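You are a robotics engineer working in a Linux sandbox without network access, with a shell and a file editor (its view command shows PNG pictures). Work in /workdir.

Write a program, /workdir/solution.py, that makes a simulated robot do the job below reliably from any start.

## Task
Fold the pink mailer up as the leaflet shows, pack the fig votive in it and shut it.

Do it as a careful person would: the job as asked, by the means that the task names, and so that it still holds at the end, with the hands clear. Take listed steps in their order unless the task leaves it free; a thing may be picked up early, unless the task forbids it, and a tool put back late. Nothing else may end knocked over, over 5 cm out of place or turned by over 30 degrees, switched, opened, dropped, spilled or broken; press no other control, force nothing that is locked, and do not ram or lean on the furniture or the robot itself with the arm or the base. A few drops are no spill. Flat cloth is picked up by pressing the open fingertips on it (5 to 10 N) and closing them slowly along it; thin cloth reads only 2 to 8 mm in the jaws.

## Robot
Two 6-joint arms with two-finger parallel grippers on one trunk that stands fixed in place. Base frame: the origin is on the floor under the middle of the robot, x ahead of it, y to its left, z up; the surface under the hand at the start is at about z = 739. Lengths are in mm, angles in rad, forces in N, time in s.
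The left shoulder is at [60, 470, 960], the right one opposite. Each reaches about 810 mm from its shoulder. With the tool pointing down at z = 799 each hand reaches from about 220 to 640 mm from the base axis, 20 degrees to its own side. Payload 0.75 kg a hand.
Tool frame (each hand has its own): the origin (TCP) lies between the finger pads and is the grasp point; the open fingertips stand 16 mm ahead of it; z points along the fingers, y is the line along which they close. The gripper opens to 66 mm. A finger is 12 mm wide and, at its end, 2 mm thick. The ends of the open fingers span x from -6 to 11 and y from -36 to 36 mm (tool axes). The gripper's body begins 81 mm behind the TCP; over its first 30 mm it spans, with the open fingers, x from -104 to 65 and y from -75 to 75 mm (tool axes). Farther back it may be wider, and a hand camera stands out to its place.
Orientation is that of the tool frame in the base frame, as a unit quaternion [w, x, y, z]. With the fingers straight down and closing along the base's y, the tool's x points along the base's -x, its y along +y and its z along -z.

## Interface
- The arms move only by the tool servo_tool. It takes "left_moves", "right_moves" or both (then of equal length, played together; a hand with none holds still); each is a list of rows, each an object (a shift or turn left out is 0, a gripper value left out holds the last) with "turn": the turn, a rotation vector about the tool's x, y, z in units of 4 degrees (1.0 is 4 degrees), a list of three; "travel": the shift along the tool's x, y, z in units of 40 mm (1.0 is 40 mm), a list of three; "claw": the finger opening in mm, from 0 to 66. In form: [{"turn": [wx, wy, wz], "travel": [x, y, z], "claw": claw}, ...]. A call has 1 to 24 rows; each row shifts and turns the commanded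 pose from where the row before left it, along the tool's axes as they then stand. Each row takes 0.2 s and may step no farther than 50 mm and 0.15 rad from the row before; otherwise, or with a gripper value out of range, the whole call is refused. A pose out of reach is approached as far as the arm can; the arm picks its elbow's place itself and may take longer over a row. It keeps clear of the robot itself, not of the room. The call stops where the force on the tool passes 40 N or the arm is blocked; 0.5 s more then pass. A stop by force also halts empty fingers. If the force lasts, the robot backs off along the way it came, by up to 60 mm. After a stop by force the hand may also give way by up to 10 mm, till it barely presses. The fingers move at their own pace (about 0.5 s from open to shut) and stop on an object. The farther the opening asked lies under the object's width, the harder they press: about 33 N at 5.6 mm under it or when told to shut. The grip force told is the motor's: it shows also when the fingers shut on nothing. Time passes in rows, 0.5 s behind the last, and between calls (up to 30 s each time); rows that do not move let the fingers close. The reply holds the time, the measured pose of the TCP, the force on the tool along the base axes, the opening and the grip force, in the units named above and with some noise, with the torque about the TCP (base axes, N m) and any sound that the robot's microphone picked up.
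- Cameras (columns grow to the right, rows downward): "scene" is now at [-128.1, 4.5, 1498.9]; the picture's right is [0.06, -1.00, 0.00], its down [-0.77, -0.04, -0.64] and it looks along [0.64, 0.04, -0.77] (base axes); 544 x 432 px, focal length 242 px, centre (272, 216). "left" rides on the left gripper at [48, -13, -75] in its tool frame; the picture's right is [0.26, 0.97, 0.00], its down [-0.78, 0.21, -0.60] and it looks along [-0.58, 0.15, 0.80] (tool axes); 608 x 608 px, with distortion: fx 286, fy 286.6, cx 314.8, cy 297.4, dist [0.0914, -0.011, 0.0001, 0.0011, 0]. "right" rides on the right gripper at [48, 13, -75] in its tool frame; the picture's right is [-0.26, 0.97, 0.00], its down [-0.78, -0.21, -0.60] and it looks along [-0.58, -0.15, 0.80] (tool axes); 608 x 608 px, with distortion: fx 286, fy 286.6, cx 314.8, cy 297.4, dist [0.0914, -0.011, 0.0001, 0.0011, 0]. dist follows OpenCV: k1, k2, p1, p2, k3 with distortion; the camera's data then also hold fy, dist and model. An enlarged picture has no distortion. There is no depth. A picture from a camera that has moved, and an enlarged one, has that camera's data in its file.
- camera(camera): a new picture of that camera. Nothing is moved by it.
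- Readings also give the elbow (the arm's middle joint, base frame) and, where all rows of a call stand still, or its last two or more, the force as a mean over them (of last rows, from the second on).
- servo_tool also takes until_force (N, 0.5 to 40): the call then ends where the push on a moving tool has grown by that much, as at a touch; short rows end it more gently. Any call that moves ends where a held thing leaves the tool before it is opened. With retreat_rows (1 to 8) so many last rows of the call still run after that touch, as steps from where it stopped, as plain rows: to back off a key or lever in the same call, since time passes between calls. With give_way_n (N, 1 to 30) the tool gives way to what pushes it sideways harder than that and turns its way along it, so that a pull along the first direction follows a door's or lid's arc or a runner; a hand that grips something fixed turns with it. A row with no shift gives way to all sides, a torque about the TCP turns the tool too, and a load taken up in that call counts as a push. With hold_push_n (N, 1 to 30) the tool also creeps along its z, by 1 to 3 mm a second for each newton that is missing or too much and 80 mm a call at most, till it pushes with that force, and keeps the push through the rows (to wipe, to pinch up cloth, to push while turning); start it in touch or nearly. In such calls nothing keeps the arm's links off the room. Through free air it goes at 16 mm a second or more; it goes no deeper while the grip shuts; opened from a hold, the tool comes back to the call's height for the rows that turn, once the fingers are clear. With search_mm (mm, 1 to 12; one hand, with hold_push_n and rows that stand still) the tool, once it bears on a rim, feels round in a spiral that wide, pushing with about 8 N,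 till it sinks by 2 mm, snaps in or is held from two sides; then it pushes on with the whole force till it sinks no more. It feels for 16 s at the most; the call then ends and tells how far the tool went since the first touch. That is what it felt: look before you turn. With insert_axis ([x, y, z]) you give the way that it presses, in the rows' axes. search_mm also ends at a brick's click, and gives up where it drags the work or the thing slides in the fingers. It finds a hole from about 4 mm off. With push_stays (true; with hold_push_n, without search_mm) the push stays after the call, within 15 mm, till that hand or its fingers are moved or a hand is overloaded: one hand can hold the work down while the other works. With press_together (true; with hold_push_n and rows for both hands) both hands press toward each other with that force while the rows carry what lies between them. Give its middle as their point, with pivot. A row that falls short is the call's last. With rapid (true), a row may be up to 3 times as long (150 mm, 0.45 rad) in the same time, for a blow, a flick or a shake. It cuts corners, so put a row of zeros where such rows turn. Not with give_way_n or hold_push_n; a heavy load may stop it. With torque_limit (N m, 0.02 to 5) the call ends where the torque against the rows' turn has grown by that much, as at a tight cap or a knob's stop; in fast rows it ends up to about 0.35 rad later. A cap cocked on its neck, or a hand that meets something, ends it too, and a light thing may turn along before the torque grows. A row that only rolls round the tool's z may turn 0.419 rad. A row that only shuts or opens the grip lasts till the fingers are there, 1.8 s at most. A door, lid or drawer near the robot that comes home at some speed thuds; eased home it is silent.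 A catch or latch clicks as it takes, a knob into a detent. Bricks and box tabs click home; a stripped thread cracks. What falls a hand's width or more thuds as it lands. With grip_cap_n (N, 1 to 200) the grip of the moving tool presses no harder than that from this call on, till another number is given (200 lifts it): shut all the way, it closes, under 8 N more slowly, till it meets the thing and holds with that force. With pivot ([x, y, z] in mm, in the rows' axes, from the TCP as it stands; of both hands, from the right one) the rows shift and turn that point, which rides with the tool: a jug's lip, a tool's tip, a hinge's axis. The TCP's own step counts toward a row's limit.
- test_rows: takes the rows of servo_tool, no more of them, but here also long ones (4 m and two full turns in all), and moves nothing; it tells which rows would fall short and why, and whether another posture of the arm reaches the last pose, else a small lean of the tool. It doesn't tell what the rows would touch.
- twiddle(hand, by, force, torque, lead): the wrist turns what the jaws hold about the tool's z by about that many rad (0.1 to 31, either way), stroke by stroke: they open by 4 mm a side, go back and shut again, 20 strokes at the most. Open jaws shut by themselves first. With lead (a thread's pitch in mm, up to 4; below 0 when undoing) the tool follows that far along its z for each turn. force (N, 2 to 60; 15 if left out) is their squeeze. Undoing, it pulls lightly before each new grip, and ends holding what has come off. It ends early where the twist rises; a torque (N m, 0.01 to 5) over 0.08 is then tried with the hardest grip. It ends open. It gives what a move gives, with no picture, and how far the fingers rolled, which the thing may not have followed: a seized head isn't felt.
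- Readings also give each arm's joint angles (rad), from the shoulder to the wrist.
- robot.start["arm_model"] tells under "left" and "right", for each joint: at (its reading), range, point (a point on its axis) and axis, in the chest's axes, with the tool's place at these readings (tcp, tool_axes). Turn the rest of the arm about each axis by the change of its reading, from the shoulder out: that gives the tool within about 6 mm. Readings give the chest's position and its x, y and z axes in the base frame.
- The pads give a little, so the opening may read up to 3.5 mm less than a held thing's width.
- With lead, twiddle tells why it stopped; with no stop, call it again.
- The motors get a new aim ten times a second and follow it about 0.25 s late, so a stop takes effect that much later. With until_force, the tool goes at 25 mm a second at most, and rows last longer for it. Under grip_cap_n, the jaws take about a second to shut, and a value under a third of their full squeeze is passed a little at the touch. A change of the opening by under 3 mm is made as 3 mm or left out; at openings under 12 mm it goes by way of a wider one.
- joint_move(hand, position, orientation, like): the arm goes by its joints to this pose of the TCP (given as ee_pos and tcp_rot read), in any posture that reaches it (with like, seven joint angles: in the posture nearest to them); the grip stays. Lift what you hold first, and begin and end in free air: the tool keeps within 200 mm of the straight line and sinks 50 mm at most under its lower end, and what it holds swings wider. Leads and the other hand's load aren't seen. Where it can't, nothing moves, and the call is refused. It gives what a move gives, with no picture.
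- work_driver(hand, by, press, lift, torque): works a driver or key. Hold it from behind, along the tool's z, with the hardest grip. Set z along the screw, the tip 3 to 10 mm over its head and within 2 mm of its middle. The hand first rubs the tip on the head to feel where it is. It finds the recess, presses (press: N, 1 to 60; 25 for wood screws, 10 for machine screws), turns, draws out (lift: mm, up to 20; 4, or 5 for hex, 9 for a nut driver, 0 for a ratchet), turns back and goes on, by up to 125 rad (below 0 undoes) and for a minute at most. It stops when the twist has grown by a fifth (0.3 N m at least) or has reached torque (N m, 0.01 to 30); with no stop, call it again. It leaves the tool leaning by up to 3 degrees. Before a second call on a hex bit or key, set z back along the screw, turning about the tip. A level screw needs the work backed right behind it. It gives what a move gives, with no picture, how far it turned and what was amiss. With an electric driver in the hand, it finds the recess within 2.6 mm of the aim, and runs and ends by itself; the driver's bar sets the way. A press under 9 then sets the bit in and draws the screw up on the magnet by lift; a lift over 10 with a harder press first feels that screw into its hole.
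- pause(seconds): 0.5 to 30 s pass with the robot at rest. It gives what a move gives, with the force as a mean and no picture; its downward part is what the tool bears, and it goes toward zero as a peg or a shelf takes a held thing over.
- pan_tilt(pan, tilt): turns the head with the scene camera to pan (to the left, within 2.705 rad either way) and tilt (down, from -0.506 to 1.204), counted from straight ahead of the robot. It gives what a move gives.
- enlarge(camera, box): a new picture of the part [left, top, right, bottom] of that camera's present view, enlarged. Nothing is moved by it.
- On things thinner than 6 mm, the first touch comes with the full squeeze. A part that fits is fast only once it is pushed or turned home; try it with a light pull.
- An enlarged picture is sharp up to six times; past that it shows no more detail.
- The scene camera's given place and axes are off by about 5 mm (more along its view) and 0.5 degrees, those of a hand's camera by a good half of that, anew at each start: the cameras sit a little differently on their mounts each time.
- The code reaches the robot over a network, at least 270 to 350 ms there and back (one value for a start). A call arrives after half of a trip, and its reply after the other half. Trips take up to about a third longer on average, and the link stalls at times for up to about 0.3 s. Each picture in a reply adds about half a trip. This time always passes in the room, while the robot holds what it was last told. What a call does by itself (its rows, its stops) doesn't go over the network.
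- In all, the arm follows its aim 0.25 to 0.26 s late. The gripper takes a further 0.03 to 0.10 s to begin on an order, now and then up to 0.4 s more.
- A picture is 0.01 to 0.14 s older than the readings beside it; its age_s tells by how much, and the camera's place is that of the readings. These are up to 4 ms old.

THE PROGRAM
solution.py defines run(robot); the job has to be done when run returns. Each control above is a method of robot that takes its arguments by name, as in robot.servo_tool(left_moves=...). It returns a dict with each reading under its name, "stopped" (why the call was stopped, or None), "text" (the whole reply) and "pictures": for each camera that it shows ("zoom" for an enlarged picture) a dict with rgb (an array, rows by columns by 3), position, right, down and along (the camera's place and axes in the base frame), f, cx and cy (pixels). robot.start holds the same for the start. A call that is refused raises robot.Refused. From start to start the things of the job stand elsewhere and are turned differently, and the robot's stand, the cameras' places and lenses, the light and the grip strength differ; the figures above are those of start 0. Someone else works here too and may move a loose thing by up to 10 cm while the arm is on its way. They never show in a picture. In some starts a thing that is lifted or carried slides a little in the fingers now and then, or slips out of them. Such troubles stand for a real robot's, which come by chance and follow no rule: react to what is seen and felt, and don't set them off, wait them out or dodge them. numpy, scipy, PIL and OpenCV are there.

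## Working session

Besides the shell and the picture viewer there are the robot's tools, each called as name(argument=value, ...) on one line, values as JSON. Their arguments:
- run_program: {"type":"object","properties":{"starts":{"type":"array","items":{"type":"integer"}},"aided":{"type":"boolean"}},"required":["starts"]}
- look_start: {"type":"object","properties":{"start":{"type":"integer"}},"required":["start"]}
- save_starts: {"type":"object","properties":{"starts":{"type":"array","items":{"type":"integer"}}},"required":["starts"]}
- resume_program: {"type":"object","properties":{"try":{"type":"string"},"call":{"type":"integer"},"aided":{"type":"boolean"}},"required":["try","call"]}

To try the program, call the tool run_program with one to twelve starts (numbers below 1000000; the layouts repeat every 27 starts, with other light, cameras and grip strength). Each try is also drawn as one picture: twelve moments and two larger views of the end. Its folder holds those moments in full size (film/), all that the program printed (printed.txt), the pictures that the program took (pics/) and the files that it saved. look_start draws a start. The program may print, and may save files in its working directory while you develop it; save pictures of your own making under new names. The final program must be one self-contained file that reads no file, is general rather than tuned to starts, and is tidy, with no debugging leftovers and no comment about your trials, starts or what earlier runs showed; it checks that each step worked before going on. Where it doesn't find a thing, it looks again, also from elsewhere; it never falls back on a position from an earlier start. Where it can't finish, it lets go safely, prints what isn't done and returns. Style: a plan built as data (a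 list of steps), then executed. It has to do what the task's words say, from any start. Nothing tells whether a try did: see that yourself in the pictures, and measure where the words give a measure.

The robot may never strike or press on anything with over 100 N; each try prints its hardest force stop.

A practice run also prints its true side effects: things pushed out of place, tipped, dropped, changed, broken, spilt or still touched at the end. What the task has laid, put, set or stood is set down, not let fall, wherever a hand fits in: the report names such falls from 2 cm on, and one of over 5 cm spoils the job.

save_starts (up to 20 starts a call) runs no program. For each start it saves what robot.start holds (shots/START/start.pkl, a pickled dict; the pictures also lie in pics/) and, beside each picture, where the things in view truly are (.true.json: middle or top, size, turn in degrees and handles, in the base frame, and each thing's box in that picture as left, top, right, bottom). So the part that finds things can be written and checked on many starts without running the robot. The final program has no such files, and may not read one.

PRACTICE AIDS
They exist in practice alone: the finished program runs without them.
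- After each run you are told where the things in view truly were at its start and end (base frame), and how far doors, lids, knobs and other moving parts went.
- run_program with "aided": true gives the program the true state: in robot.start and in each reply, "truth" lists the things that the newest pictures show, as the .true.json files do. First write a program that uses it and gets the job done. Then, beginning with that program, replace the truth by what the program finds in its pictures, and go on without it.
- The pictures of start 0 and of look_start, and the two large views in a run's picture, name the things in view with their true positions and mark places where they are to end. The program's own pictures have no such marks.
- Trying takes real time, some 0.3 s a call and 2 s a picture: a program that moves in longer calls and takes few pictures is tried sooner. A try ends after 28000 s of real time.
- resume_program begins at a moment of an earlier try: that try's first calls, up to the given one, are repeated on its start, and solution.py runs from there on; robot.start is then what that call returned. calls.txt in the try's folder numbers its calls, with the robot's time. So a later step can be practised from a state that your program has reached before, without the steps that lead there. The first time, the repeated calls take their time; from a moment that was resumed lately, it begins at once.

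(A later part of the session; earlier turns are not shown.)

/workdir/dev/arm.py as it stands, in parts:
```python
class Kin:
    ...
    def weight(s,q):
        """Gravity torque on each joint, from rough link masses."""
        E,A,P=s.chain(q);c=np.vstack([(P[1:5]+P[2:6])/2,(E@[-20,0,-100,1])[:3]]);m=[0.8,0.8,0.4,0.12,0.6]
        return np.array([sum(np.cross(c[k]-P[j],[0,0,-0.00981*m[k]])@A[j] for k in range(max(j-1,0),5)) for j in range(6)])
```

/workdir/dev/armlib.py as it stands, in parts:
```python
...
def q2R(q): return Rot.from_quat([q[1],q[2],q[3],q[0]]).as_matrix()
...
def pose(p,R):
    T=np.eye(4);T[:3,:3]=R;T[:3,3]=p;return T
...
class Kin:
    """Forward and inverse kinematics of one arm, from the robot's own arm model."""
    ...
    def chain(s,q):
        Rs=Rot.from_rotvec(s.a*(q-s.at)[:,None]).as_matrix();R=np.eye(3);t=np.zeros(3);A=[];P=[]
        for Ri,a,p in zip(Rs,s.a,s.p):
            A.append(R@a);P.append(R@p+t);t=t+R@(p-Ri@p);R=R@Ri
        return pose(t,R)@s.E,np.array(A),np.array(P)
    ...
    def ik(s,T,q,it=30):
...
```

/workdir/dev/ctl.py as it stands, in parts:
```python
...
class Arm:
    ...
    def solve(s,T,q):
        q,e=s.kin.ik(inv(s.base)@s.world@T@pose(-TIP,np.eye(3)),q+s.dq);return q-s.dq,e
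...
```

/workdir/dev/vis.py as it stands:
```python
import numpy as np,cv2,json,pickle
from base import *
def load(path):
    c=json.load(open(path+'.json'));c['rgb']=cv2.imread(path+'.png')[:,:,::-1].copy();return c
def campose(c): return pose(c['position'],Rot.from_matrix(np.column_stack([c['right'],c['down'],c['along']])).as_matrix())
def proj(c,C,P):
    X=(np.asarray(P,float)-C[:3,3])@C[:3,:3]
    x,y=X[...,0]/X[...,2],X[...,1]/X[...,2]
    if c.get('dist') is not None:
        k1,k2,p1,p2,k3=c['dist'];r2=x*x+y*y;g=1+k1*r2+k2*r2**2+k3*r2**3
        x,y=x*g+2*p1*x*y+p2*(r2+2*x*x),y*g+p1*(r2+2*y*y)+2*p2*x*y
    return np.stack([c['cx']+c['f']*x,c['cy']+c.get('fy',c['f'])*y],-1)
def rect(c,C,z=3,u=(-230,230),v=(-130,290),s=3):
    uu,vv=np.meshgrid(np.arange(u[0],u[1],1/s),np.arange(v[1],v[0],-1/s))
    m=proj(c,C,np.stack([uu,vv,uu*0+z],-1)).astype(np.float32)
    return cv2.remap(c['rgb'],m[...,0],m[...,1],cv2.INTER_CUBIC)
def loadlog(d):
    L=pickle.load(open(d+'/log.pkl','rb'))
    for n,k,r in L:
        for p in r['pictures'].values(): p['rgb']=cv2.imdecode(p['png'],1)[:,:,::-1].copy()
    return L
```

```bash
cd /workdir; cat dev/exp.py dev/e6.py dev/mk.sh dev/dry.py dev/sheet.py dev/cal_s0.py; cat runs/013_start0/printed.txt | head -60
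```

```text
def run(robot):
    r=Rec(robot)
    try:
        b=Bot(r,pose([392,53,741],rot([0,0,1],-45)))
        for h,a in b.arms.items():
            a.dq=np.array(CAL[h][0]);a.base=np.array(CAL[h][1]);a.mount=np.array(CAL[h][2]);a.aim=a.tip()
        go(b)
    finally: r.save()
SHORT={'left':'L','right':'R','front':'f','back':'b','outer':'o','inner':'i','wall':'','ear':'e','top':'t','lid':'lid','wing':'w','tuck':'tuck','flap':''}
def say(b,msg,*hs):
    tr=b.last.get('truth') or [];s=''
    for t in tr:
        if t['name']=='pink mailer':
            p=(inv(b.world)@np.r_[t['centre'],1])[:3];s='box %s %d/%d '%(p.round().astype(int).tolist(),t['yaw']+45,t['tilt'])+s
        if 'now' in t and abs(t['now'])>1: s+=''.join(SHORT[w] for w in t['name'].split()[2:])+'=%.0f '%t['now']
    for h in hs:
        a=b.arms[h];s+='| %s %s e%s F%s'%(h[0],a.tip()[:3,3].round(1).tolist(),(a.tip()-a.aim)[:3,3].round(1).tolist(),a.force.round().astype(int).tolist())
    print(msg,s)
def snap(b,cam='zoom',half=130):
    if cam!='zoom': return b.take(b.r.camera(camera=cam))
    c=b.r.start['pictures']['scene'];d=(b.world@[0,20,30,1])[:3]-c['position'];z=d@c['along']
    u,v=c['cx']+c['f']*(d@c['right'])/z,c['cy']+c['f']*(d@c['down'])/z;w=half*c['f']/z*1.5
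    return b.take(b.r.enlarge(camera='scene',box=[int(u-w),int(v-w*.8),int(u+w),int(v+w*.8)]))
def P(p,az,tilt,roll): return pose(p,tool(az,tilt,roll))
def F(p,az,tilt,roll,gap):
    """Pose that puts the lower finger's inner tip edge at p."""
    R=tool(az,tilt,roll);y=R[:,1]*np.sign(R[2,1]);return pose(np.array(p)+y*gap/2,R)
def low(b,h):
    T=b.arms[h].tip();y=T[:3,1]*np.sign(T[2,1]);return (T[:3,3]-y*b.arms[h].gap/2).round(1).tolist()
def go(b):
    g=45;R=lambda v,z,u=35:F([u,v,z],90,20,90,g)
    b.move(left=[(P([-60,30,120],-10,20,0),0)],right=[(R(-140,120),g)],free=True)
    b.goto('right',R(-90,40));b.goto('right',R(-130,60));b.goto('left',P([-90,20,60],-10,20,0));b.goto('left',P([-45,20,80],-10,20,0))
    b.goto('left',P([-45,20,15],-10,20,0))
    b.move(left=[(P([-45,20,4.5],-10,20,0),0)],step=3);b.press('left',[0,0,-12]);say(b,'press','left')
    b.goto('right',R(-120,10));b.move(right=[(R(-120,0.5),g)],step=2);say(b,'R %s'%low(b,'right'))
    for v in [-116,-113,-111]:
        b.move(right=[(R(v,0.5),g)],step=1);say(b,'in %s'%low(b,'right'),'right')
    snap(b,'right')
    def arc(a,r): return R(-56.5-r*np.cos(np.radians(a)),1+r*np.sin(np.radians(a)))
    for a in [3,6,9,12,15,20,30,45]:
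        b.move(right=[(arc(a,54-a/8),g)],step=3);say(b,'arc %d %s'%(a,low(b,'right')),'right')
        if a in(9,20): snap(b,'right')
    snap(b,'right')
    for a in [60,90,110]:
        b.move(right=[(arc(k,48),g) for k in list(range(45,a,15))+[a]],step=5);say(b,'arc %d'%a,'right')
        b.move(right=[(arc(k,48),g) for k in range(a,14,-15)],step=8);say(b,' back')
    snap(b)
    b.take(b.r.pause(seconds=30));say(b,' wait')
cd /workdir/dev; cat base.py arm.py ctl.py cal_s0.py exp.py $1 > ../solution.py; python3 -m py_compile ../solution.py
# kinematic dry run of solution.py: the arm simply follows its command
import sys,pickle,numpy as np,runpy,os
from armlib import *
class Dry:
    class Refused(Exception): pass
    def __init__(s,n=0):
        s.start=pickle.load(open(f'/workdir/shots/{n}/start.pkl','rb'));s.K={h:Kin(s.start,h) for h in('left','right')}
        s.q={h:np.array(s.start[h+'_joint angles'])[Kin.J] for h in s.K};s.T={h:s.K[h].fk(s.q[h]) for h in s.K};s.g={h:66 for h in s.K};s.t=0;s.n=0
    def rep(s):
        r={'stopped':None,'text':'','pictures':{},'t':s.t};s.n+=1
        for h in s.K:
            T=s.K[h].fk(s.q[h]);r.update({h+'_ee_pos':T[:3,3].tolist(),h+'_tcp_rot':R2q(T[:3,:3]),h+'_joint angles':np.insert(s.q[h],2,0).tolist(),h+'_wrist_force':[0,0,0],h+'_torque':[0,0,0],h+'_finger_gap':s.g[h],h+'_grasp_force':0})
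        return r
    def servo_tool(s,**k):
        for h in s.K:
            for row in k.get(h+'_moves',[]):
                s.T[h]=s.T[h]@pose(np.array(row.get('travel',[0,0,0]))*40,Rot.from_rotvec(np.array(row.get('turn',[0,0,0]))*np.radians(4)).as_matrix());s.g[h]=row.get('claw',s.g[h])
                q,e=s.K[h].ik(s.T[h],s.q[h])
                if abs(q-s.q[h]).max()>0.4 or abs(q[4])<0.15: print('  ! %s near singular'%h,q.round(2))
                s.q[h]=q
            s.t+=0.2*len(k.get(h+'_moves',[]))
        return s.rep()
    def __getattr__(s,n): return lambda **k:s.rep()
os.chdir('/tmp');d=Dry();g=runpy.run_path('/workdir/solution.py');g['run'].__globals__['say']=lambda *a,**k:None;g['run'](d);print('dry ok',d.n,'calls',round(d.t),'s')
import cv2,numpy as np,glob,sys
d=sorted(glob.glob('/workdir/runs/*_start*'))[-1] if len(sys.argv)<2 or sys.argv[1]=='-' else glob.glob('/workdir/runs/%s_*'%sys.argv[1])[0]
f=[x for x in sorted(glob.glob(d+'/pics/*.png')) if '/000_' not in x]
if len(sys.argv)>2: f=eval('f[%s]'%sys.argv[2]) if ':' in sys.argv[2] else [f[int(i)] for i in sys.argv[2].split(',')]
n=len(f);cols=min(n,3 if n<=6 else 4);w=min(608,1600//cols);h=int(w*.8);ims=[]
for x in f:
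    im=cv2.imread(x);s=min(w/im.shape[1],h/im.shape[0]);im=cv2.resize(im,None,fx=s,fy=s,interpolation=cv2.INTER_AREA)
    t=np.zeros((h,w,3),np.uint8);t[:im.shape[0],:im.shape[1]]=im[:h,:w];cv2.putText(t,x.split('/')[-1][:-4],(3,16),0,.55,(0,255,0),2);ims.append(t)
while len(ims)%cols: ims.append(ims[0]*0)
cv2.imwrite('/workdir/pics/a.png',np.vstack([np.hstack(ims[i:i+cols]) for i in range(0,len(ims),cols)]))
CAL={'left': ([-0.007336884817461941, 0.0018316334811939606, 0.004498390970369577, 0.0009698183976034356, 0.03626832273972154, -0.03449174125425551], [[0.9999397030234517, 0.010236630661289034, 0.003975136485142922, 0.6355271339690489], [-0.010266335935919446, 0.9999189799368859, 0.007525683253234373, -4.076424993017163], [-0.0038977767793968005, -0.007566039563835351, 0.9999637805348234, 4.420622565597796], [0.0, 0.0, 0.0, 1.0]], [[0.2513024159502896, -0.7757222592846862, -0.5788800153639865, 49.699999999999996], [0.9679085341565531, 0.20165537845020112, 0.14996058765228423, -16.08], [0.00040650271819380715, -0.5979883650978233, 0.8015046786907559, -75.85], [0.0, 0.0, 0.0, 1.0]]), 'right': ([-0.020977428320759627, -0.00040748846852086963, -0.0013296685645606187, 0.05781133193148956, 0.019496732109942714, -0.006585025120549058], [[0.9999095332531354, -0.0029921715258445143, 0.013113817867300296, -8.657916704679394], [0.00291020132635121, 0.9999761380521126, 0.006265305628800318, -5.706625375339463], [-0.01313225181516495, -0.0062265749768310235, 0.999894381285504, 8.009208952283984], [0.0, 0.0, 0.0, 1.0]], [[-0.24808499315273713, -0.7791341408485529, -0.5756768422792365, 48.65], [0.9687337766895262, -0.19771819424479092, -0.1498745661058803, 8.34], [0.0029506055739607745, -0.5948592322800125, 0.8038244756773586, -72.62], [0.0, 0.0, 0.0, 1.0]])}
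press box [-1, 1, 1] 0/0 | l [-47.5, 19.6, 4.3] e[-2.5, -0.4, -0.2] F[5, -1, 13]
R [35.7, -119.8, 2.7] box [-1, 1, 1] 0/0 
in [35.2, -117.0, 2.8] box [-1, 1, 1] 0/0 | r [35.3, -95.7, 10.5] e[0.3, -0.9, 2.3] F[2, -11, 3]
in [34.8, -114.5, 2.6] box [-1, 1, 1] 0/0 | r [34.9, -93.3, 10.2] e[-0.1, -1.4, 2.0] F[2, -11, 5]
in [35.0, -114.0, 2.5] box [-1, 1, 1] 0/0 | r [35.1, -92.5, 10.1] e[0.1, -2.7, 1.9] F[3, -15, 6]
arc 3 [35.1, -114.2, 3.0] box [-1, 1, 1] 0/0 | r [35.2, -92.6, 10.5] e[0.2, -3.7, -1.0] F[1, -8, -4]
arc 6 [35.0, -113.9, 3.6] box [-1, 1, 1] 0/0 f=1 | r [35.0, -92.4, 11.1] e[0.0, -4.0, -3.2] F[1, -6, -4]
arc 9 [35.0, -114.1, 5.3] box [-1, 1, 1] 0/0 f=3 | r [35.0, -92.6, 12.7] e[0.0, -5.0, -4.3] F[0, -4, -7]
arc 12 [35.0, -113.8, 6.8] box [-1, 1, 1] 0/0 f=4 | r [35.0, -92.2, 14.1] e[0.0, -5.5, -5.5] F[2, -7, -6]
arc 15 [35.1, -113.6, 7.9] box [-1, 1, 1] 0/0 f=5 | r [35.1, -91.9, 15.2] e[0.1, -6.2, -7.0] F[-1, -6, -7]
arc 20 [35.1, -113.1, 10.0] box [-1, 1, 1] 0/0 f=7 | r [35.2, -91.4, 17.1] e[0.2, -7.7, -9.2] F[1, -8, -7]
arc 30 [35.8, -100.7, 26.1] box [-1, 1, 1] 0/0 | r [35.8, -79.5, 33.8] e[0.8, -0.7, -0.1] F[0, -2, -5]
arc 45 [34.6, -91.2, 36.5] box [-1, 1, 1] 0/0 | r [34.7, -70.0, 44.2] e[-0.3, -0.5, 1.3] F[2, -10, 2]
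arc 60 box [-1, 1, 1] 0/0 | r [34.8, -60.4, 51.4] e[-0.2, -1.0, 1.1] F[2, -11, 2]
 back box [-1, 1, 1] 0/0 
arc 90 box [-1, 1, 1] 0/0 | r [34.2, -35.5, 58.8] e[-0.8, -0.1, 2.1] F[3, -12, 2]
 back box [-1, 1, 1] 0/0 
arc 110 box [-1, 1, 1] 0/0 | r [35.1, -19.4, 56.1] e[0.1, -0.4, 2.3] F[2, -12, 1]
 back box [-1, 1, 1] 0/0 
 wait box [-1, 1, 1] 0/0 
```

```bash
cd /workdir/dev; python3 sheet.py - 0:4; ls ../runs/013_start0/pics ../runs/013_start0; ls ../pics ../start0/pics
```

```text
../runs/013_start0:
calls.txt
film
film.png
log.pkl
pics
printed.txt
solution.py

../runs/013_start0/pics:
000_left.json
000_left.png
000_right.json
000_right.png
000_scene.json
000_scene.png
018_right.json
018_right.png
023_right.json
023_right.png
028_right.json
028_right.png
032_right.json
032_right.png
041_zoom.json
041_zoom.png
../pics:
a.png
b.png
grid0.png
grid1.png
grid2.png

../start0/pics:
000_left.json
000_left.png
000_right.json
000_right.png
000_scene.json
000_scene.png
```

View /workdir/pics/a.png

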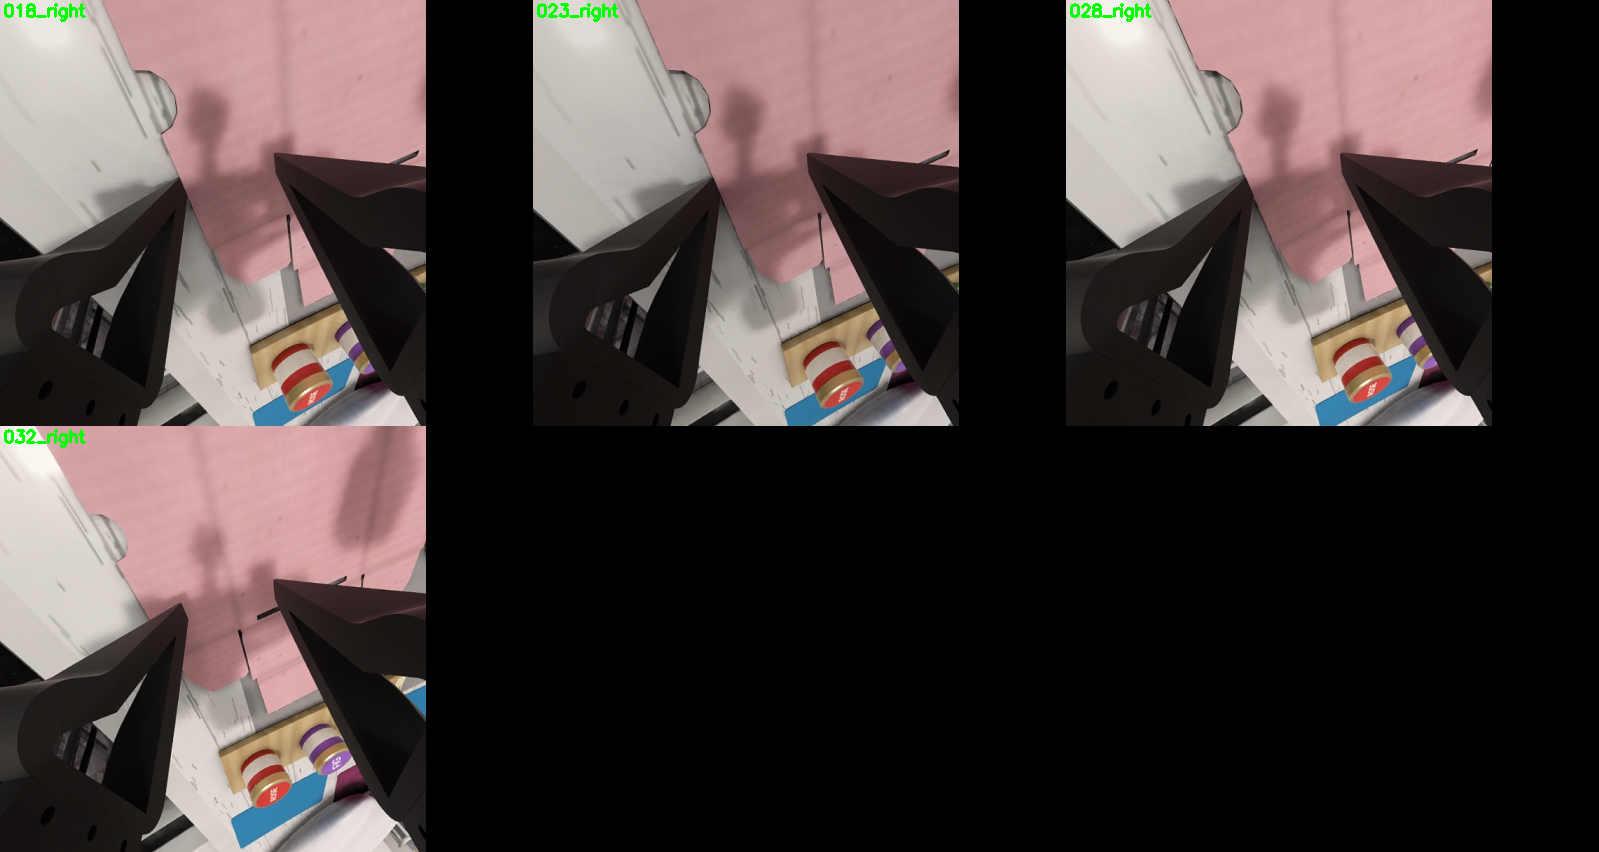

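View /workdir/start0/pics/000_scene.png

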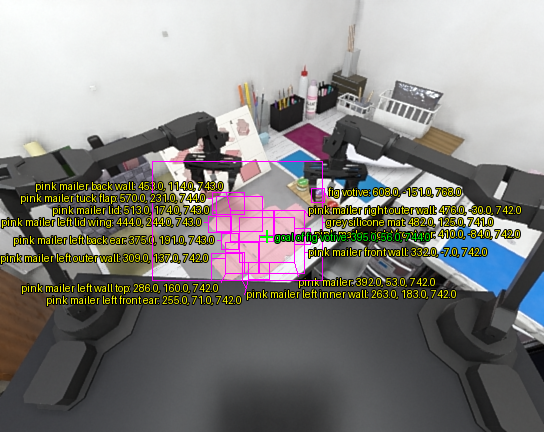

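```bash
cd /workdir; python3 - <<'E'
import json,glob,numpy as np
for n in (0,5,8):
  t=json.load(open(glob.glob(f'shots/{n}/**/*scene*.true.json',recursive=True)[0]))
  t=t if isinstance(t,list) else t.get('things',t)
  for x in t:
    if n==0 or 'mat' in x['name'] or x['name']=='pink mailer': print({k:v for k,v in x.items() if k not in('box',)})
E
cat dev/fit0.py | head -70; cat runs/013_start0/calls.txt | head -8
```

```text
{'name': 'pink mailer', 'centre': [392.0, 53.0, 742.0], 'size': [176.0, 113.0, 3.0], 'yaw': -45.0, 'tilt': 0, 'foot_top_z': [741.0, 744.0]}
{'name': 'fig votive', 'centre': [608.0, -151.0, 768.0], 'size': [52.0, 52.0, 35.0], 'yaw': 139.0, 'tilt': 0, 'foot_top_z': [750.0, 785.0]}
{'name': 'pink mailer inside', 'top': [395.0, 56.0, 744.0], 'size': [132.0, 86.0], 'yaw': -45.0}
{'name': 'pink mailer left back ear', 'centre': [375.0, 191.0, 743.0], 'handles': [[358.0, 202.0, 743.0]], 'moves': 'turns', 'axis': [0.71, 0.71, 0.01], 'pivot': [394.0, 174.0, 743.0], 'now': -0.0, 'shut_open': [90.0, 0.0]}
{'name': 'pink mailer left lid wing', 'centre': [444.0, 244.0, 743.0], 'handles': [[438.0, 267.0, 743.0]], 'moves': 'turns', 'axis': [0.71, 0.71, 0.01], 'pivot': [457.0, 227.0, 743.0], 'now': 0.0, 'shut_open': [90.0, 0.0]}
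{'name': 'pink mailer left outer wall', 'centre': [309.0, 137.0, 742.0], 'moves': 'turns', 'axis': [0.71, 0.71, 0.0], 'pivot': [330.0, 116.0, 742.0], 'now': -0.0, 'shut_open': [90.0, 0.0]}
{'name': 'pink mailer left wall top', 'centre': [286.0, 160.0, 742.0], 'moves': 'turns', 'axis': [0.71, 0.71, 0.0], 'pivot': [288.0, 157.0, 742.0], 'now': -0.0, 'shut_open': [90.0, 0.0]}
{'name': 'pink mailer back wall', 'centre': [453.0, 114.0, 743.0], 'moves': 'turns', 'axis': [0.71, -0.71, 0.0], 'pivot': [432.0, 93.0, 742.0], 'now': 0.2, 'shut_open': [90.0, 0.0]}
{'name': 'pink mailer left inner wall', 'centre': [263.0, 183.0, 742.0], 'handles': [[248.0, 198.0, 742.0]], 'moves': 'turns', 'axis': [0.71, 0.71, 0.0], 'pivot': [283.0, 162.0, 742.0], 'now': -0.0, 'shut_open': [90.0, 0.0]}
{'name': 'grey silicone mat', 'centre': [482.0, 125.0, 741.0], 'size': [473.0, 615.0, 1.0], 'yaw': -135.0, 'tilt': 1, 'foot_top_z': [739.0, 742.0]}
{'name': 'pink mailer lid', 'centre': [513.0, 174.0, 743.0], 'moves': 'turns', 'axis': [0.71, -0.71, 0.0], 'pivot': [474.0, 135.0, 743.0], 'now': 0.1, 'shut_open': [90.0, 0.0]}
{'name': 'pink mailer right front ear', 'centre': [410.0, -84.0, 742.0], 'handles': [[427.0, -95.0, 742.0]], 'moves': 'turns', 'axis': [-0.71, -0.71, 0.0], 'pivot': [391.0, -68.0, 742.0], 'now': 0.0, 'shut_open': [90.0, 0.0]}
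{'name': 'pink mailer front wall', 'centre': [332.0, -7.0, 742.0], 'moves': 'turns', 'axis': [-0.71, 0.71, 0.0], 'pivot': [352.0, 13.0, 742.0], 'now': 0.0, 'shut_open': [90.0, 0.0]}
{'name': 'pink mailer left front ear', 'centre': [255.0, 71.0, 742.0], 'handles': [[244.0, 87.0, 742.0]], 'moves': 'turns', 'axis': [0.71, 0.71, 0.0], 'pivot': [271.0, 52.0, 742.0], 'now': 0.0, 'shut_open': [90.0, 0.0]}
{'name': 'pink mailer tuck flap', 'centre': [570.0, 231.0, 744.0], 'handles': [[583.0, 244.0, 744.0]], 'moves': 'turns', 'axis': [0.71, -0.71, 0.0], 'pivot': [552.0, 212.0, 744.0], 'now': -0.0, 'shut_open': [90.0, 0.0]}
{'name': 'pink mailer right outer wall', 'centre': [476.0, -30.0, 742.0], 'moves': 'turns', 'axis': [-0.71, -0.71, 0.0], 'pivot': [455.0, -9.0, 742.0], 'now': -0.0, 'shut_open': [90.0, 0.0]}
{'name': 'pink mailer', 'centre': [357.0, 88.0, 742.0], 'size': [176.0, 113.0, 3.0], 'yaw': -45.0, 'tilt': 0, 'foot_top_z': [741.0, 744.0]}
{'name': 'grey silicone mat', 'centre': [446.0, 160.0, 741.0], 'size': [473.0, 615.0, 1.0], 'yaw': -135.0, 'tilt': 1, 'foot_top_z': [739.0, 742.0]}
{'name': 'pink mailer', 'centre': [428.0, 88.0, 742.0], 'size': [176.0, 113.0, 3.0], 'yaw': -45.0, 'tilt': 0, 'foot_top_z': [741.0, 744.0]}
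{'name': 'grey silicone mat', 'centre': [517.0, 160.0, 741.0], 'size': [473.0, 615.0, 1.0], 'yaw': -135.0, 'tilt': 1, 'foot_top_z': [739.0, 742.0]}
from vis import *
from scipy.optimize import least_squares
from scipy.ndimage import map_coordinates,gaussian_filter
HALF=[(10,-115),(85,-115),(85,-114),(112,-112.5),(137,-98),(137,-63),(133.5,-59.5),None,(137,-58),(148,-58),(148,-54),(212,-51),(212,-40),None,(212,-18),(212,18),None,(212,40),(212,51),(148,54),(148,58),(137,58),None,(133.5,59.5),(137,63),(137,98),(112,112.5),(95,113.5),None,(90,119),(103,128),(127,163),(127,201),(77.5,218),(77.5,225),(73,225),(73,258),(70,268),(62,276),(52,278),(0,278)]
SLOT=[(79.8,18),(79.8,41.5),(84.2,41.5),(84.2,18),(79.8,18)]
def segs():
    S=[]
    for L in [HALF,SLOT,[(u,-v) for u,v in SLOT[::-1]]]:
        for a,b in zip(L,L[1:]):
            if a and b: S.append((a,b));S.append(((-b[0],b[1]),(-a[0],a[1])))
    return np.array(S,float)
def samples(S,step=4):
    P=[];N=[];I=[]
    for i,(a,b) in enumerate(S):
        l=np.linalg.norm(b-a)
        if l<7: continue
        d=(b-a)/l
        for t in np.linspace(2.5,l-2.5,max(2,int(l/step))):
            P.append(np.r_[a+d*t,0]);N.append([d[1],-d[0],0]);I.append(i)
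    return np.array(P),np.array(N),np.array(I)
def pinkness(rgb):
    f=rgb.astype(np.float32);return (f[...,0]-f[...,1])
def measure(c,C,P,N,w):
    f=c['rgb'].astype(np.float32);pk=c.setdefault('pk',gaussian_filter(np.log((f[...,0]+8)/(f[...,1]+8)),0.6));lum=c.setdefault('lum',f.mean(2))
    p=proj(c,C,P);t=proj(c,C,P+np.cross([0,0,1],N)*0.5)-p;n=np.stack([t[:,1],-t[:,0]],1);n/=np.linalg.norm(n,axis=1,keepdims=True)
    n*=np.sign(((proj(c,C,P+N*.5)-p)*n).sum(1))[:,None]
    s=np.arange(-w-3,w+3.01,0.5);q=p[:,None]+s[None,:,None]*n[:,None]
    H,W=lum.shape;ok=(q[...,0].min(1)>1)&(q[...,0].max(1)<W-2)&(q[...,1].min(1)>1)&(q[...,1].max(1)<H-2)&(((P-C[:3,3])@C[:3,2])>20)
    a=map_coordinates(pk,[q[...,1]-.5,q[...,0]-.5],order=1);l=map_coordinates(lum,[q[...,1]-.5,q[...,0]-.5],order=1)
    g=a[:,:-4]-a[:,4:];sg=s[2:-2];g=g[:,4:-4];sg=sg[4:-4]
    k=g.argmax(1);i=np.arange(len(k));ok&=(k>0)&(k<g.shape[1]-1);k=np.clip(k,1,g.shape[1]-2)
    g0,g1,g2=g[i,k-1],g[i,k],g[i,k+1];off=sg[k]+0.25*(g0-g2)/np.minimum(g0-2*g1+g2,-1e-6)
    ok&=(g1>0.06)&(l[i,k+12]>0.35*l[i,k])&(l[i,k]>50)&(a[i,k]>0.12)
    return p+n*off[:,None],n,ok
def step(C,x): return C@pose(x[:3],Rot.from_rotvec(x[3:]/200).as_matrix())
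def fit(c,C,P,N,ws=(25,15,8,4,3,3)):
    for w in ws:
        w=w*c['f']/286
        m,n,ok=measure(c,C,P,N,w)
        f=lambda x:((proj(c,step(C,x),P[ok])-m[ok])*n[ok]).sum(1)
        r=least_squares(f,np.zeros(6),loss='soft_l1' if w>6 else 'cauchy',f_scale=max(.5,w/8));C=step(C,r.x)
    return C,ok,r.fun
if __name__=='__main__':
    import sys
    L=loadlog(sys.argv[1]);B=truth_box(L[0][2]);P,N,I=samples(segs());P[:,2]=2.3+P[:,1]*0.0065
    last={};out=[]
    for n,k,r in L:
        last.update(r)
        if n=='camera':
            h=k['camera'];c=r['pictures'][h];C0=np.linalg.inv(B)@campose(c);C,ok,res=fit(c,C0,P,N)
            T=np.linalg.inv(B)@pose(last[h+'_ee_pos'],q2R(last[h+'_tcp_rot']));T1=C@np.linalg.inv(C0)@T
            print(h,T[:3,3].round(),'n',ok.sum(),'rms %.2f'%np.median(abs(res)),'dTCP',(T1[:3,3]-T[:3,3]).round(1),'dR box',np.degrees(Rot.from_matrix(T1[:3,:3]@T[:3,:3].T).as_rotvec()).round(1),'tool',np.degrees(Rot.from_matrix(T[:3,:3].T@T1[:3,:3]).as_rotvec()).round(1),np.round(last[h+'_joint angles'],1)[[0,1,3,4,5,6]])
            out.append((c,C,h));D=C@np.linalg.inv(C0)
        if n=='enlarge':
            c=r['pictures']['zoom'];out.append((c,D@np.linalg.inv(B)@campose(c),'zoom'))
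    pickle.dump(out,open('views.pkl','wb'))
1 3.0 s servo_tool
2 4.8 s servo_tool
3 6.2 s servo_tool
4 7.8 s servo_tool
5 9.1 s servo_tool
6 10.5 s servo_tool
7 12.1 s servo_tool
8 13.9 s servo_tool
```

View /workdir/runs/013_start0/film.png

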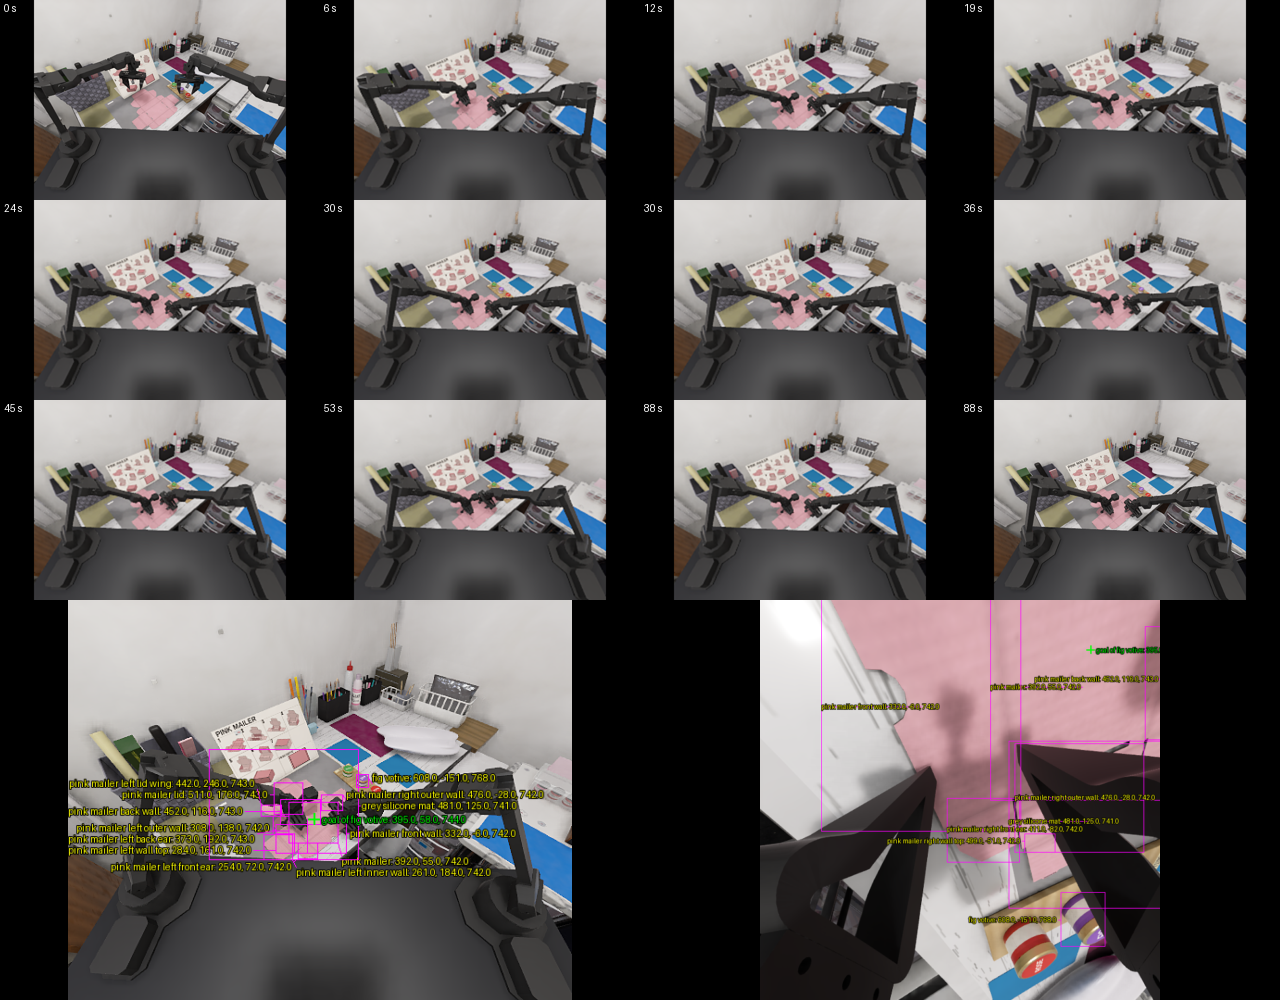

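```bash
cd /workdir/dev; cat vis.py; cat > an7.py <<'E'
from vis import *
from armlib import *
import sys
L=loadlog(sys.argv[1]);h=sys.argv[2];K=Kin(L[0][2],h);st=L[0][2]
C=pose(st[h+'_ee_pos'],q2R(st[h+'_tcp_rot']));qc=np.array(st[h+'_joint angles'])[Kin.J];qp=qc.copy()
np.set_printoptions(suppress=True,linewidth=200)
X=[];Y=[]
for i,(n,k,r) in enumerate(L[1:],1):
    if n!='servo_tool': continue
    for row in k.get(h+'_moves',[]):
        C=C@pose(np.array(row.get('travel',[0,0,0]))*40,Rot.from_rotvec(np.array(row.get('turn',[0,0,0]))*np.radians(4)).as_matrix());qc,e=K.ik(C,qc)
    q=np.array(r[h+'_joint angles'])[Kin.J];q,e=K.ik(pose(r[h+'_ee_pos'],q2R(r[h+'_tcp_rot'])),q);E,A,P=K.chain(q)
    tau=np.cross(A,E[:3,3]-P)@np.array(r[h+'_wrist_force'])/1000+A@np.array(r[h+'_torque'])
    f=[t['now'] for t in r.get('truth',[]) if t['name'].endswith('front wall')]
    if h+'_moves' in k: print(i,'move',((q-qp)*1e3).round().astype(int),'err',((q-qc)*1e3).round(1),'tau',tau.round(2),f)
    qp=q;X.append(q-qc);Y.append(tau)
X=np.array(X);Y=np.array(Y)
for j in range(6):
    p=np.polyfit(X[:,j],Y[:,j],1);print(j,p.round(2),np.std(Y[:,j]-np.polyval(p,X[:,j])).round(3))
E
python3 an7.py 013_start0 right || python3 an7.py 013 right
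```

```text
import numpy as np,cv2,json,pickle
from base import *
def load(path):
    c=json.load(open(path+'.json'));c['rgb']=cv2.imread(path+'.png')[:,:,::-1].copy();return c
def campose(c): return pose(c['position'],Rot.from_matrix(np.column_stack([c['right'],c['down'],c['along']])).as_matrix())
def proj(c,C,P):
    X=(np.asarray(P,float)-C[:3,3])@C[:3,:3]
    x,y=X[...,0]/X[...,2],X[...,1]/X[...,2]
    if c.get('dist') is not None:
        k1,k2,p1,p2,k3=c['dist'];r2=x*x+y*y;g=1+k1*r2+k2*r2**2+k3*r2**3
        x,y=x*g+2*p1*x*y+p2*(r2+2*x*x),y*g+p1*(r2+2*y*y)+2*p2*x*y
    return np.stack([c['cx']+c['f']*x,c['cy']+c.get('fy',c['f'])*y],-1)
def rect(c,C,z=3,u=(-230,230),v=(-130,290),s=3):
    uu,vv=np.meshgrid(np.arange(u[0],u[1],1/s),np.arange(v[1],v[0],-1/s))
    m=proj(c,C,np.stack([uu,vv,uu*0+z],-1)).astype(np.float32)
    return cv2.remap(c['rgb'],m[...,0],m[...,1],cv2.INTER_CUBIC)
def loadlog(d):
    L=pickle.load(open(d+'/log.pkl','rb'))
    for n,k,r in L:
        for p in r['pictures'].values(): p['rgb']=cv2.imdecode(p['png'],1)[:,:,::-1].copy()
    return LTraceback (most recent call last):
  File "/workdir/dev/an7.py", line 4, in <module>
    L=loadlog(sys.argv[1]);h=sys.argv[2];K=Kin(L[0][2],h);st=L[0][2]
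  File "/workdir/dev/vis.py", line 18, in loadlog
    L=pickle.load(open(d+'/log.pkl','rb'))
                  ~~~~^^^^^^^^^^^^^^^^^^^
FileNotFoundError: [Errno 2] No such file or directory: '013_start0/log.pkl'
Traceback (most recent call last):
  File "/workdir/dev/an7.py", line 4, in <module>
    L=loadlog(sys.argv[1]);h=sys.argv[2];K=Kin(L[0][2],h);st=L[0][2]
  File "/workdir/dev/vis.py", line 18, in loadlog
    L=pickle.load(open(d+'/log.pkl','rb'))
                  ~~~~^^^^^^^^^^^^^^^^^^^
FileNotFoundError: [Errno 2] No such file or directory: '013/log.pkl'
```

```bash
cd /workdir/dev; python3 an7.py ../runs/013_start0 right
```

```text
1 move [ 136   64  473 -200 -907 1004] err [ -2.8 -11.2 -11.9  -0.3   7.6  -5.2] tau [ 0.04 -1.55 -1.56 -0.04 -0.41  0.02] [0.0]
2 move [ -26  270 -181   -5 -102   -3] err [ 2.7 -9.3  3.9 -3.1  8.4 11.8] tau [-0.29  0.4   2.47  0.12  1.53  0.05] [0.0]
3 move [  16 -139  187   -6  -46   22] err [ -6.3  30.1 -12.2  11.7   5.2 -17.1] tau [-0.06  0.49 -2.57 -0.1  -1.42  0.02] [0.0]
10 move [ -3 138 -41 -54 -95  60] err [  3.   -9.6   6.6 -11.1   2.3  11.6] tau [-0.54  0.19  2.46  0.08  1.47  0.05] [0.1]
11 move [ -3  17  -4   5 -11  -5] err [  0.3 -14.6   4.2  -2.6  11.    5.7] tau [ 0.41 -0.34  2.69  0.22  1.6   0.02] [0.1]
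12 move [  1   7 -16   1  10  -5] err [  3.4 -15.9   7.5 -10.5   3.4  13.5] tau [ 0.38  0.32  3.25  0.22  1.58 -0.  ] [0.1]
13 move [ -1   6 -13   5   9  -6] err [  3.8 -16.1   8.3 -11.6   4.9  15.8] tau [ 0.23 -0.36  2.87  0.1   1.52 -0.06] [0.1]
14 move [ -2   4  -9   9  11 -11] err [  3.2 -16.8   8.4  -5.   11.2   8.8] tau [ 0.02 -0.24  4.39  0.17  2.45 -0.07] [0.1]
16 move [ -1   0  -4   9   7 -12] err [ 2.3 29.7  8.3  1.6  9.3  2. ] tau [ 0.55  3.48  4.28  0.22  1.65 -0.06] [0.6]
17 move [ 0  0 -3  1  5  1] err [ 3.8 34.6  7.7 -2.6  7.5  6.5] tau [ 0.3   3.31  3.46  0.16  1.21 -0.06] [1.3]
18 move [ 0 -3 -1  2  6 -2] err [ 3.9 35.7 10.3 -3.7  5.8  7.9] tau [ 0.35  4.27  3.44  0.21  1.02 -0.02] [2.8]
20 move [ 0 -1 -6  4 11 -6] err [ 3.5 38.9  8.  -2.5  8.9  5.7] tau [-0.04  4.38  4.38  0.16  1.54 -0.05] [4.2]
21 move [ -2  -1  -4  12   6 -13] err [ 2.5 41.2  9.   6.7  7.4 -3.4] tau [ 1.23  4.64  3.97  0.33  1.18 -0.06] [5.3]
22 move [ 0 -1 -9  4 18 -3] err [ 2.6 44.8  8.9  5.3 12.1 -0. ] tau [ 0.35  5.22  5.15  0.23  1.82 -0.08] [7.4]
24 move [ -5 -19 -27   1  15 -11] err [ 0.3 30.4  6.3 -3.3 -0.5  2.3] tau [ 0.48  2.79  2.01  0.18  0.46 -0.01] [0.2]
25 move [ -2   3 -50  13  46 -15] err [  1.8 -11.    3.9  -4.    2.8   5.7] tau [0.26 0.55 3.06 0.24 1.56 0.04] [0.2]
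27 move [ -5  10 -50  12  38 -21] err [  2.4 -12.3   8.3  -3.7  -0.9   2.1] tau [-0.08  0.73  3.43  0.12  1.84 -0.02] [0.2]
28 move [  10    4  114  -44 -120   59] err [ -3.2 -13.1 -10.5  -5.4   5.7   3.5] tau [-0.07 -1.43 -1.45 -0.04 -0.41  0.03] [0.2]
29 move [ -21   52 -253   70  201  -95] err [  1.4 -10.4   3.1   3.2   3.   -3.5] tau [-0.23  0.45  3.14  0.03  1.87 -0.04] [0.2]
30 move [  19  -51  255  -68 -204   90] err [ -5.  -12.3  -8.6  -4.    2.8  -1.6] tau [-0.21 -2.46 -2.07 -0.08 -0.55  0.04] [0.2]
31 move [ -26  105 -351   73  246 -100] err [  1.1 -10.5   4.3   0.5   4.    1.9] tau [-0.1   0.78  3.2   0.06  1.93 -0.02] [0.2]
32 move [  25 -110  345  -67 -235   93] err [ -5.4 -11.5  -8.8  -2.4   1.9  -3.7] tau [-0.23 -1.54 -1.53 -0.21 -0.42 -0.07] [0.2]
0 [21.25  0.13] 0.33
1 [67.34  0.37] 1.217
2 [318.12   1.13] 0.667
3 [-5.83  0.08] 0.121
4 [148.23  -0.13] 1.122
5 [-1.18 -0.01] 0.041
```

```bash
cd /workdir/dev; cat > an8.py <<'E'
from vis import *
from armlib import *
import glob
from scipy.optimize import least_squares
np.set_printoptions(suppress=True,linewidth=200)
D=[]
for d in sorted(glob.glob('../runs/*_start0/log.pkl')):
  L=pickle.load(open(d,'rb'));st=L[0][2]
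  for h in('left','right'):
    K=Kin(st,h);C=pose(st[h+'_ee_pos'],q2R(st[h+'_tcp_rot']));qc=np.array(st[h+'_joint angles'])[Kin.J];qp=qc.copy();g0=K.weight(qc)
    for i,(n,k,r) in enumerate(L[1:],1):
        if n=='joint_move' or r.get('stopped'): break
        if n!='servo_tool': continue
        for row in k.get(h+'_moves',[]):
            C=C@pose(np.array(row.get('travel',[0,0,0]))*40,Rot.from_rotvec(np.array(row.get('turn',[0,0,0]))*np.radians(4)).as_matrix());qc,e=K.ik(C,qc)
        q=np.array(r[h+'_joint angles'])[Kin.J];q,e=K.ik(pose(r[h+'_ee_pos'],q2R(r[h+'_tcp_rot'])),q);E,A,P=K.chain(q)
        if h+'_moves' in k and abs(q-qc).max()<0.08 and abs(q[4])>0.3: D.append((np.cross(A,E[:3,3]-P)/1000,A,q-qc,K.weight(q)-g0,np.r_[r[h+'_wrist_force'],r[h+'_torque']],q-qp,E[2,3]))
        qp=q
Jv,Jw,err,g,W,mv,z=[np.array(x) for x in zip(*D)];print(len(z))
def pred(x):
    tau=x[:6]*err+x[6:12]+x[12]*g*[0,1,0,0,0,0]+x[13]*g*[0,0,1,0,0,0]
    Ls=x[14];J=np.concatenate([Jv,Jw*Ls],2)
    w=np.linalg.solve(J.transpose(0,2,1)@J+x[15]**2*np.eye(6),(J.transpose(0,2,1)@tau[...,None]))[...,0]
    w[:,3:]*=Ls;return w
f=lambda x:((pred(x)-W)*[1,1,1,10,10,10]).ravel()
r=least_squares(f,np.r_[43,265,227,10,37,10,np.zeros(8),.1,.02],loss='soft_l1');print(r.x.round(3));print((pred(r.x)-W).std(0).round(2),W.std(0).round(2))
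free=z>775
for j in range(6):
    for sg in(1,-1):
        m=free&(mv[:,j]*sg>0.01);print(j,sg,m.sum(),(err[m,j]*1e3).mean().round(1),(err[m,j]*1e3).std().round(1),end=' | ')
    print()
E
python3 an8.py
```

```text
Traceback (most recent call last):
  File "/workdir/dev/an8.py", line 10, in <module>
    K=Kin(st,h);C=pose(st[h+'_ee_pos'],q2R(st[h+'_tcp_rot']));qc=np.array(st[h+'_joint angles'])[Kin.J];qp=qc.copy();g0=K.weight(qc)
                                                                                                                        ^^^^^^^^
AttributeError: 'Kin' object has no attribute 'weight'
```

```bash
cd /workdir/dev; cat base.py arm.py > armlib.py; python3 an8.py
```

```text
332
[ 48.461  81.697 232.957  30.907 158.071  24.491   0.021   0.078  -0.226   0.09    0.116  -0.034  -0.146  -0.719  -0.     -0.001]
[2.77 3.53 2.06 0.13 0.11 0.04] [4.75 6.16 3.73 0.15 0.12 0.05]
0 1 82 -2.3 2.5 | 0 -1 73 2.5 2.0 | 
1 1 81 -12.0 4.6 | 1 -1 59 22.6 11.6 | 
2 1 82 -5.4 5.2 | 2 -1 93 6.5 7.3 | 
3 1 89 -2.7 6.0 | 3 -1 89 1.6 6.3 | 
4 1 96 -2.1 5.9 | 4 -1 83 4.1 4.6 | 
5 1 81 -4.1 5.7 | 5 -1 111 2.7 6.0 | 
```

```bash
cd /workdir/dev; cat >> an8.py <<'E'
m=free&(abs(mv)>0.01).all(1);print(m.sum())
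S=np.sign(mv[m]);S2=-np.sign(err[m]-np.array([0,5e-3,0,0,0,0]));print((S==S2).mean(0))
def pr(x,S,mode):
    tau=x[:6]*S+x[6:12]
    if mode==0:
        J=Jv[m];F=np.linalg.solve(J.transpose(0,2,1)@J+x[13]**2*np.eye(3),J.transpose(0,2,1)@tau[...,None])[...,0];return F
    J=np.concatenate([Jv[m],Jw[m]*x[12]],2)
    w=np.linalg.solve(J.transpose(0,2,1)@J+x[13]**2*np.eye(6),(J.transpose(0,2,1)@tau[...,None]))[...,0];return w[:,:3]
for SS in (S,S2):
  for mode in(0,1):
    r=least_squares(lambda x:(pr(x,SS,mode)-W[m,:3]).ravel(),np.r_[-.1,-2,-1,-.1,-.1,-.1,np.zeros(6),.2,.02],loss='soft_l1');print(r.x.round(2),np.median(abs(pr(r.x,SS,mode)-W[m,:3]),0).round(2),W[m,:3].std(0).round(1))
# linear map of torque
for k in range(3):
    A=np.concatenate([Jw[m][:,:,k]*S2],1);c=np.linalg.lstsq(A,W[m,3+k],rcond=None)[0];print(c.round(3),np.std(A@c-W[m,3+k]).round(3),W[m,3+k].std().round(3))
E
python3 an8.py | tail -9
```

```text
89
[0.78651685 0.93258427 0.86516854 0.50561798 0.74157303 0.74157303]
[ -0.12  -1.51  -4.01   0.13   1.08 647.14   0.1   -0.09   1.58  -0.94  -0.55 -42.9    2.3    0.18] [1.85 2.21 1.04] [6.1 7.9 2.5]
[-0.12 -1.45 -1.06 -0.03 -0.23 -0.01 -0.01  0.35  0.2  -0.06  0.05 -0.01  0.    0.  ] [0.7  0.78 0.61] [6.1 7.9 2.5]
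[ -0.18  -1.37  -2.61  -0.35  -0.2  -51.21  -0.09   1.64  -1.47   0.49   3.64  74.14  -1.99   0.06] [1.52 1.86 1.89] [6.1 7.9 2.5]
[ -0.09  -1.51  -1.07  -0.    -0.01  -0.02  -0.04   0.1   -0.08   0.21  -0.19   0.07 103.58   0.04] [0.77 0.96 0.54] [6.1 7.9 2.5]
[ 0.    -0.024  0.074  0.026 -0.074 -0.009] 0.112 0.148
[ 0.    -0.016  0.063 -0.012 -0.075  0.03 ] 0.102 0.125
[ 0.002 -0.     0.    -0.027 -0.137 -0.009] 0.043 0.056
```

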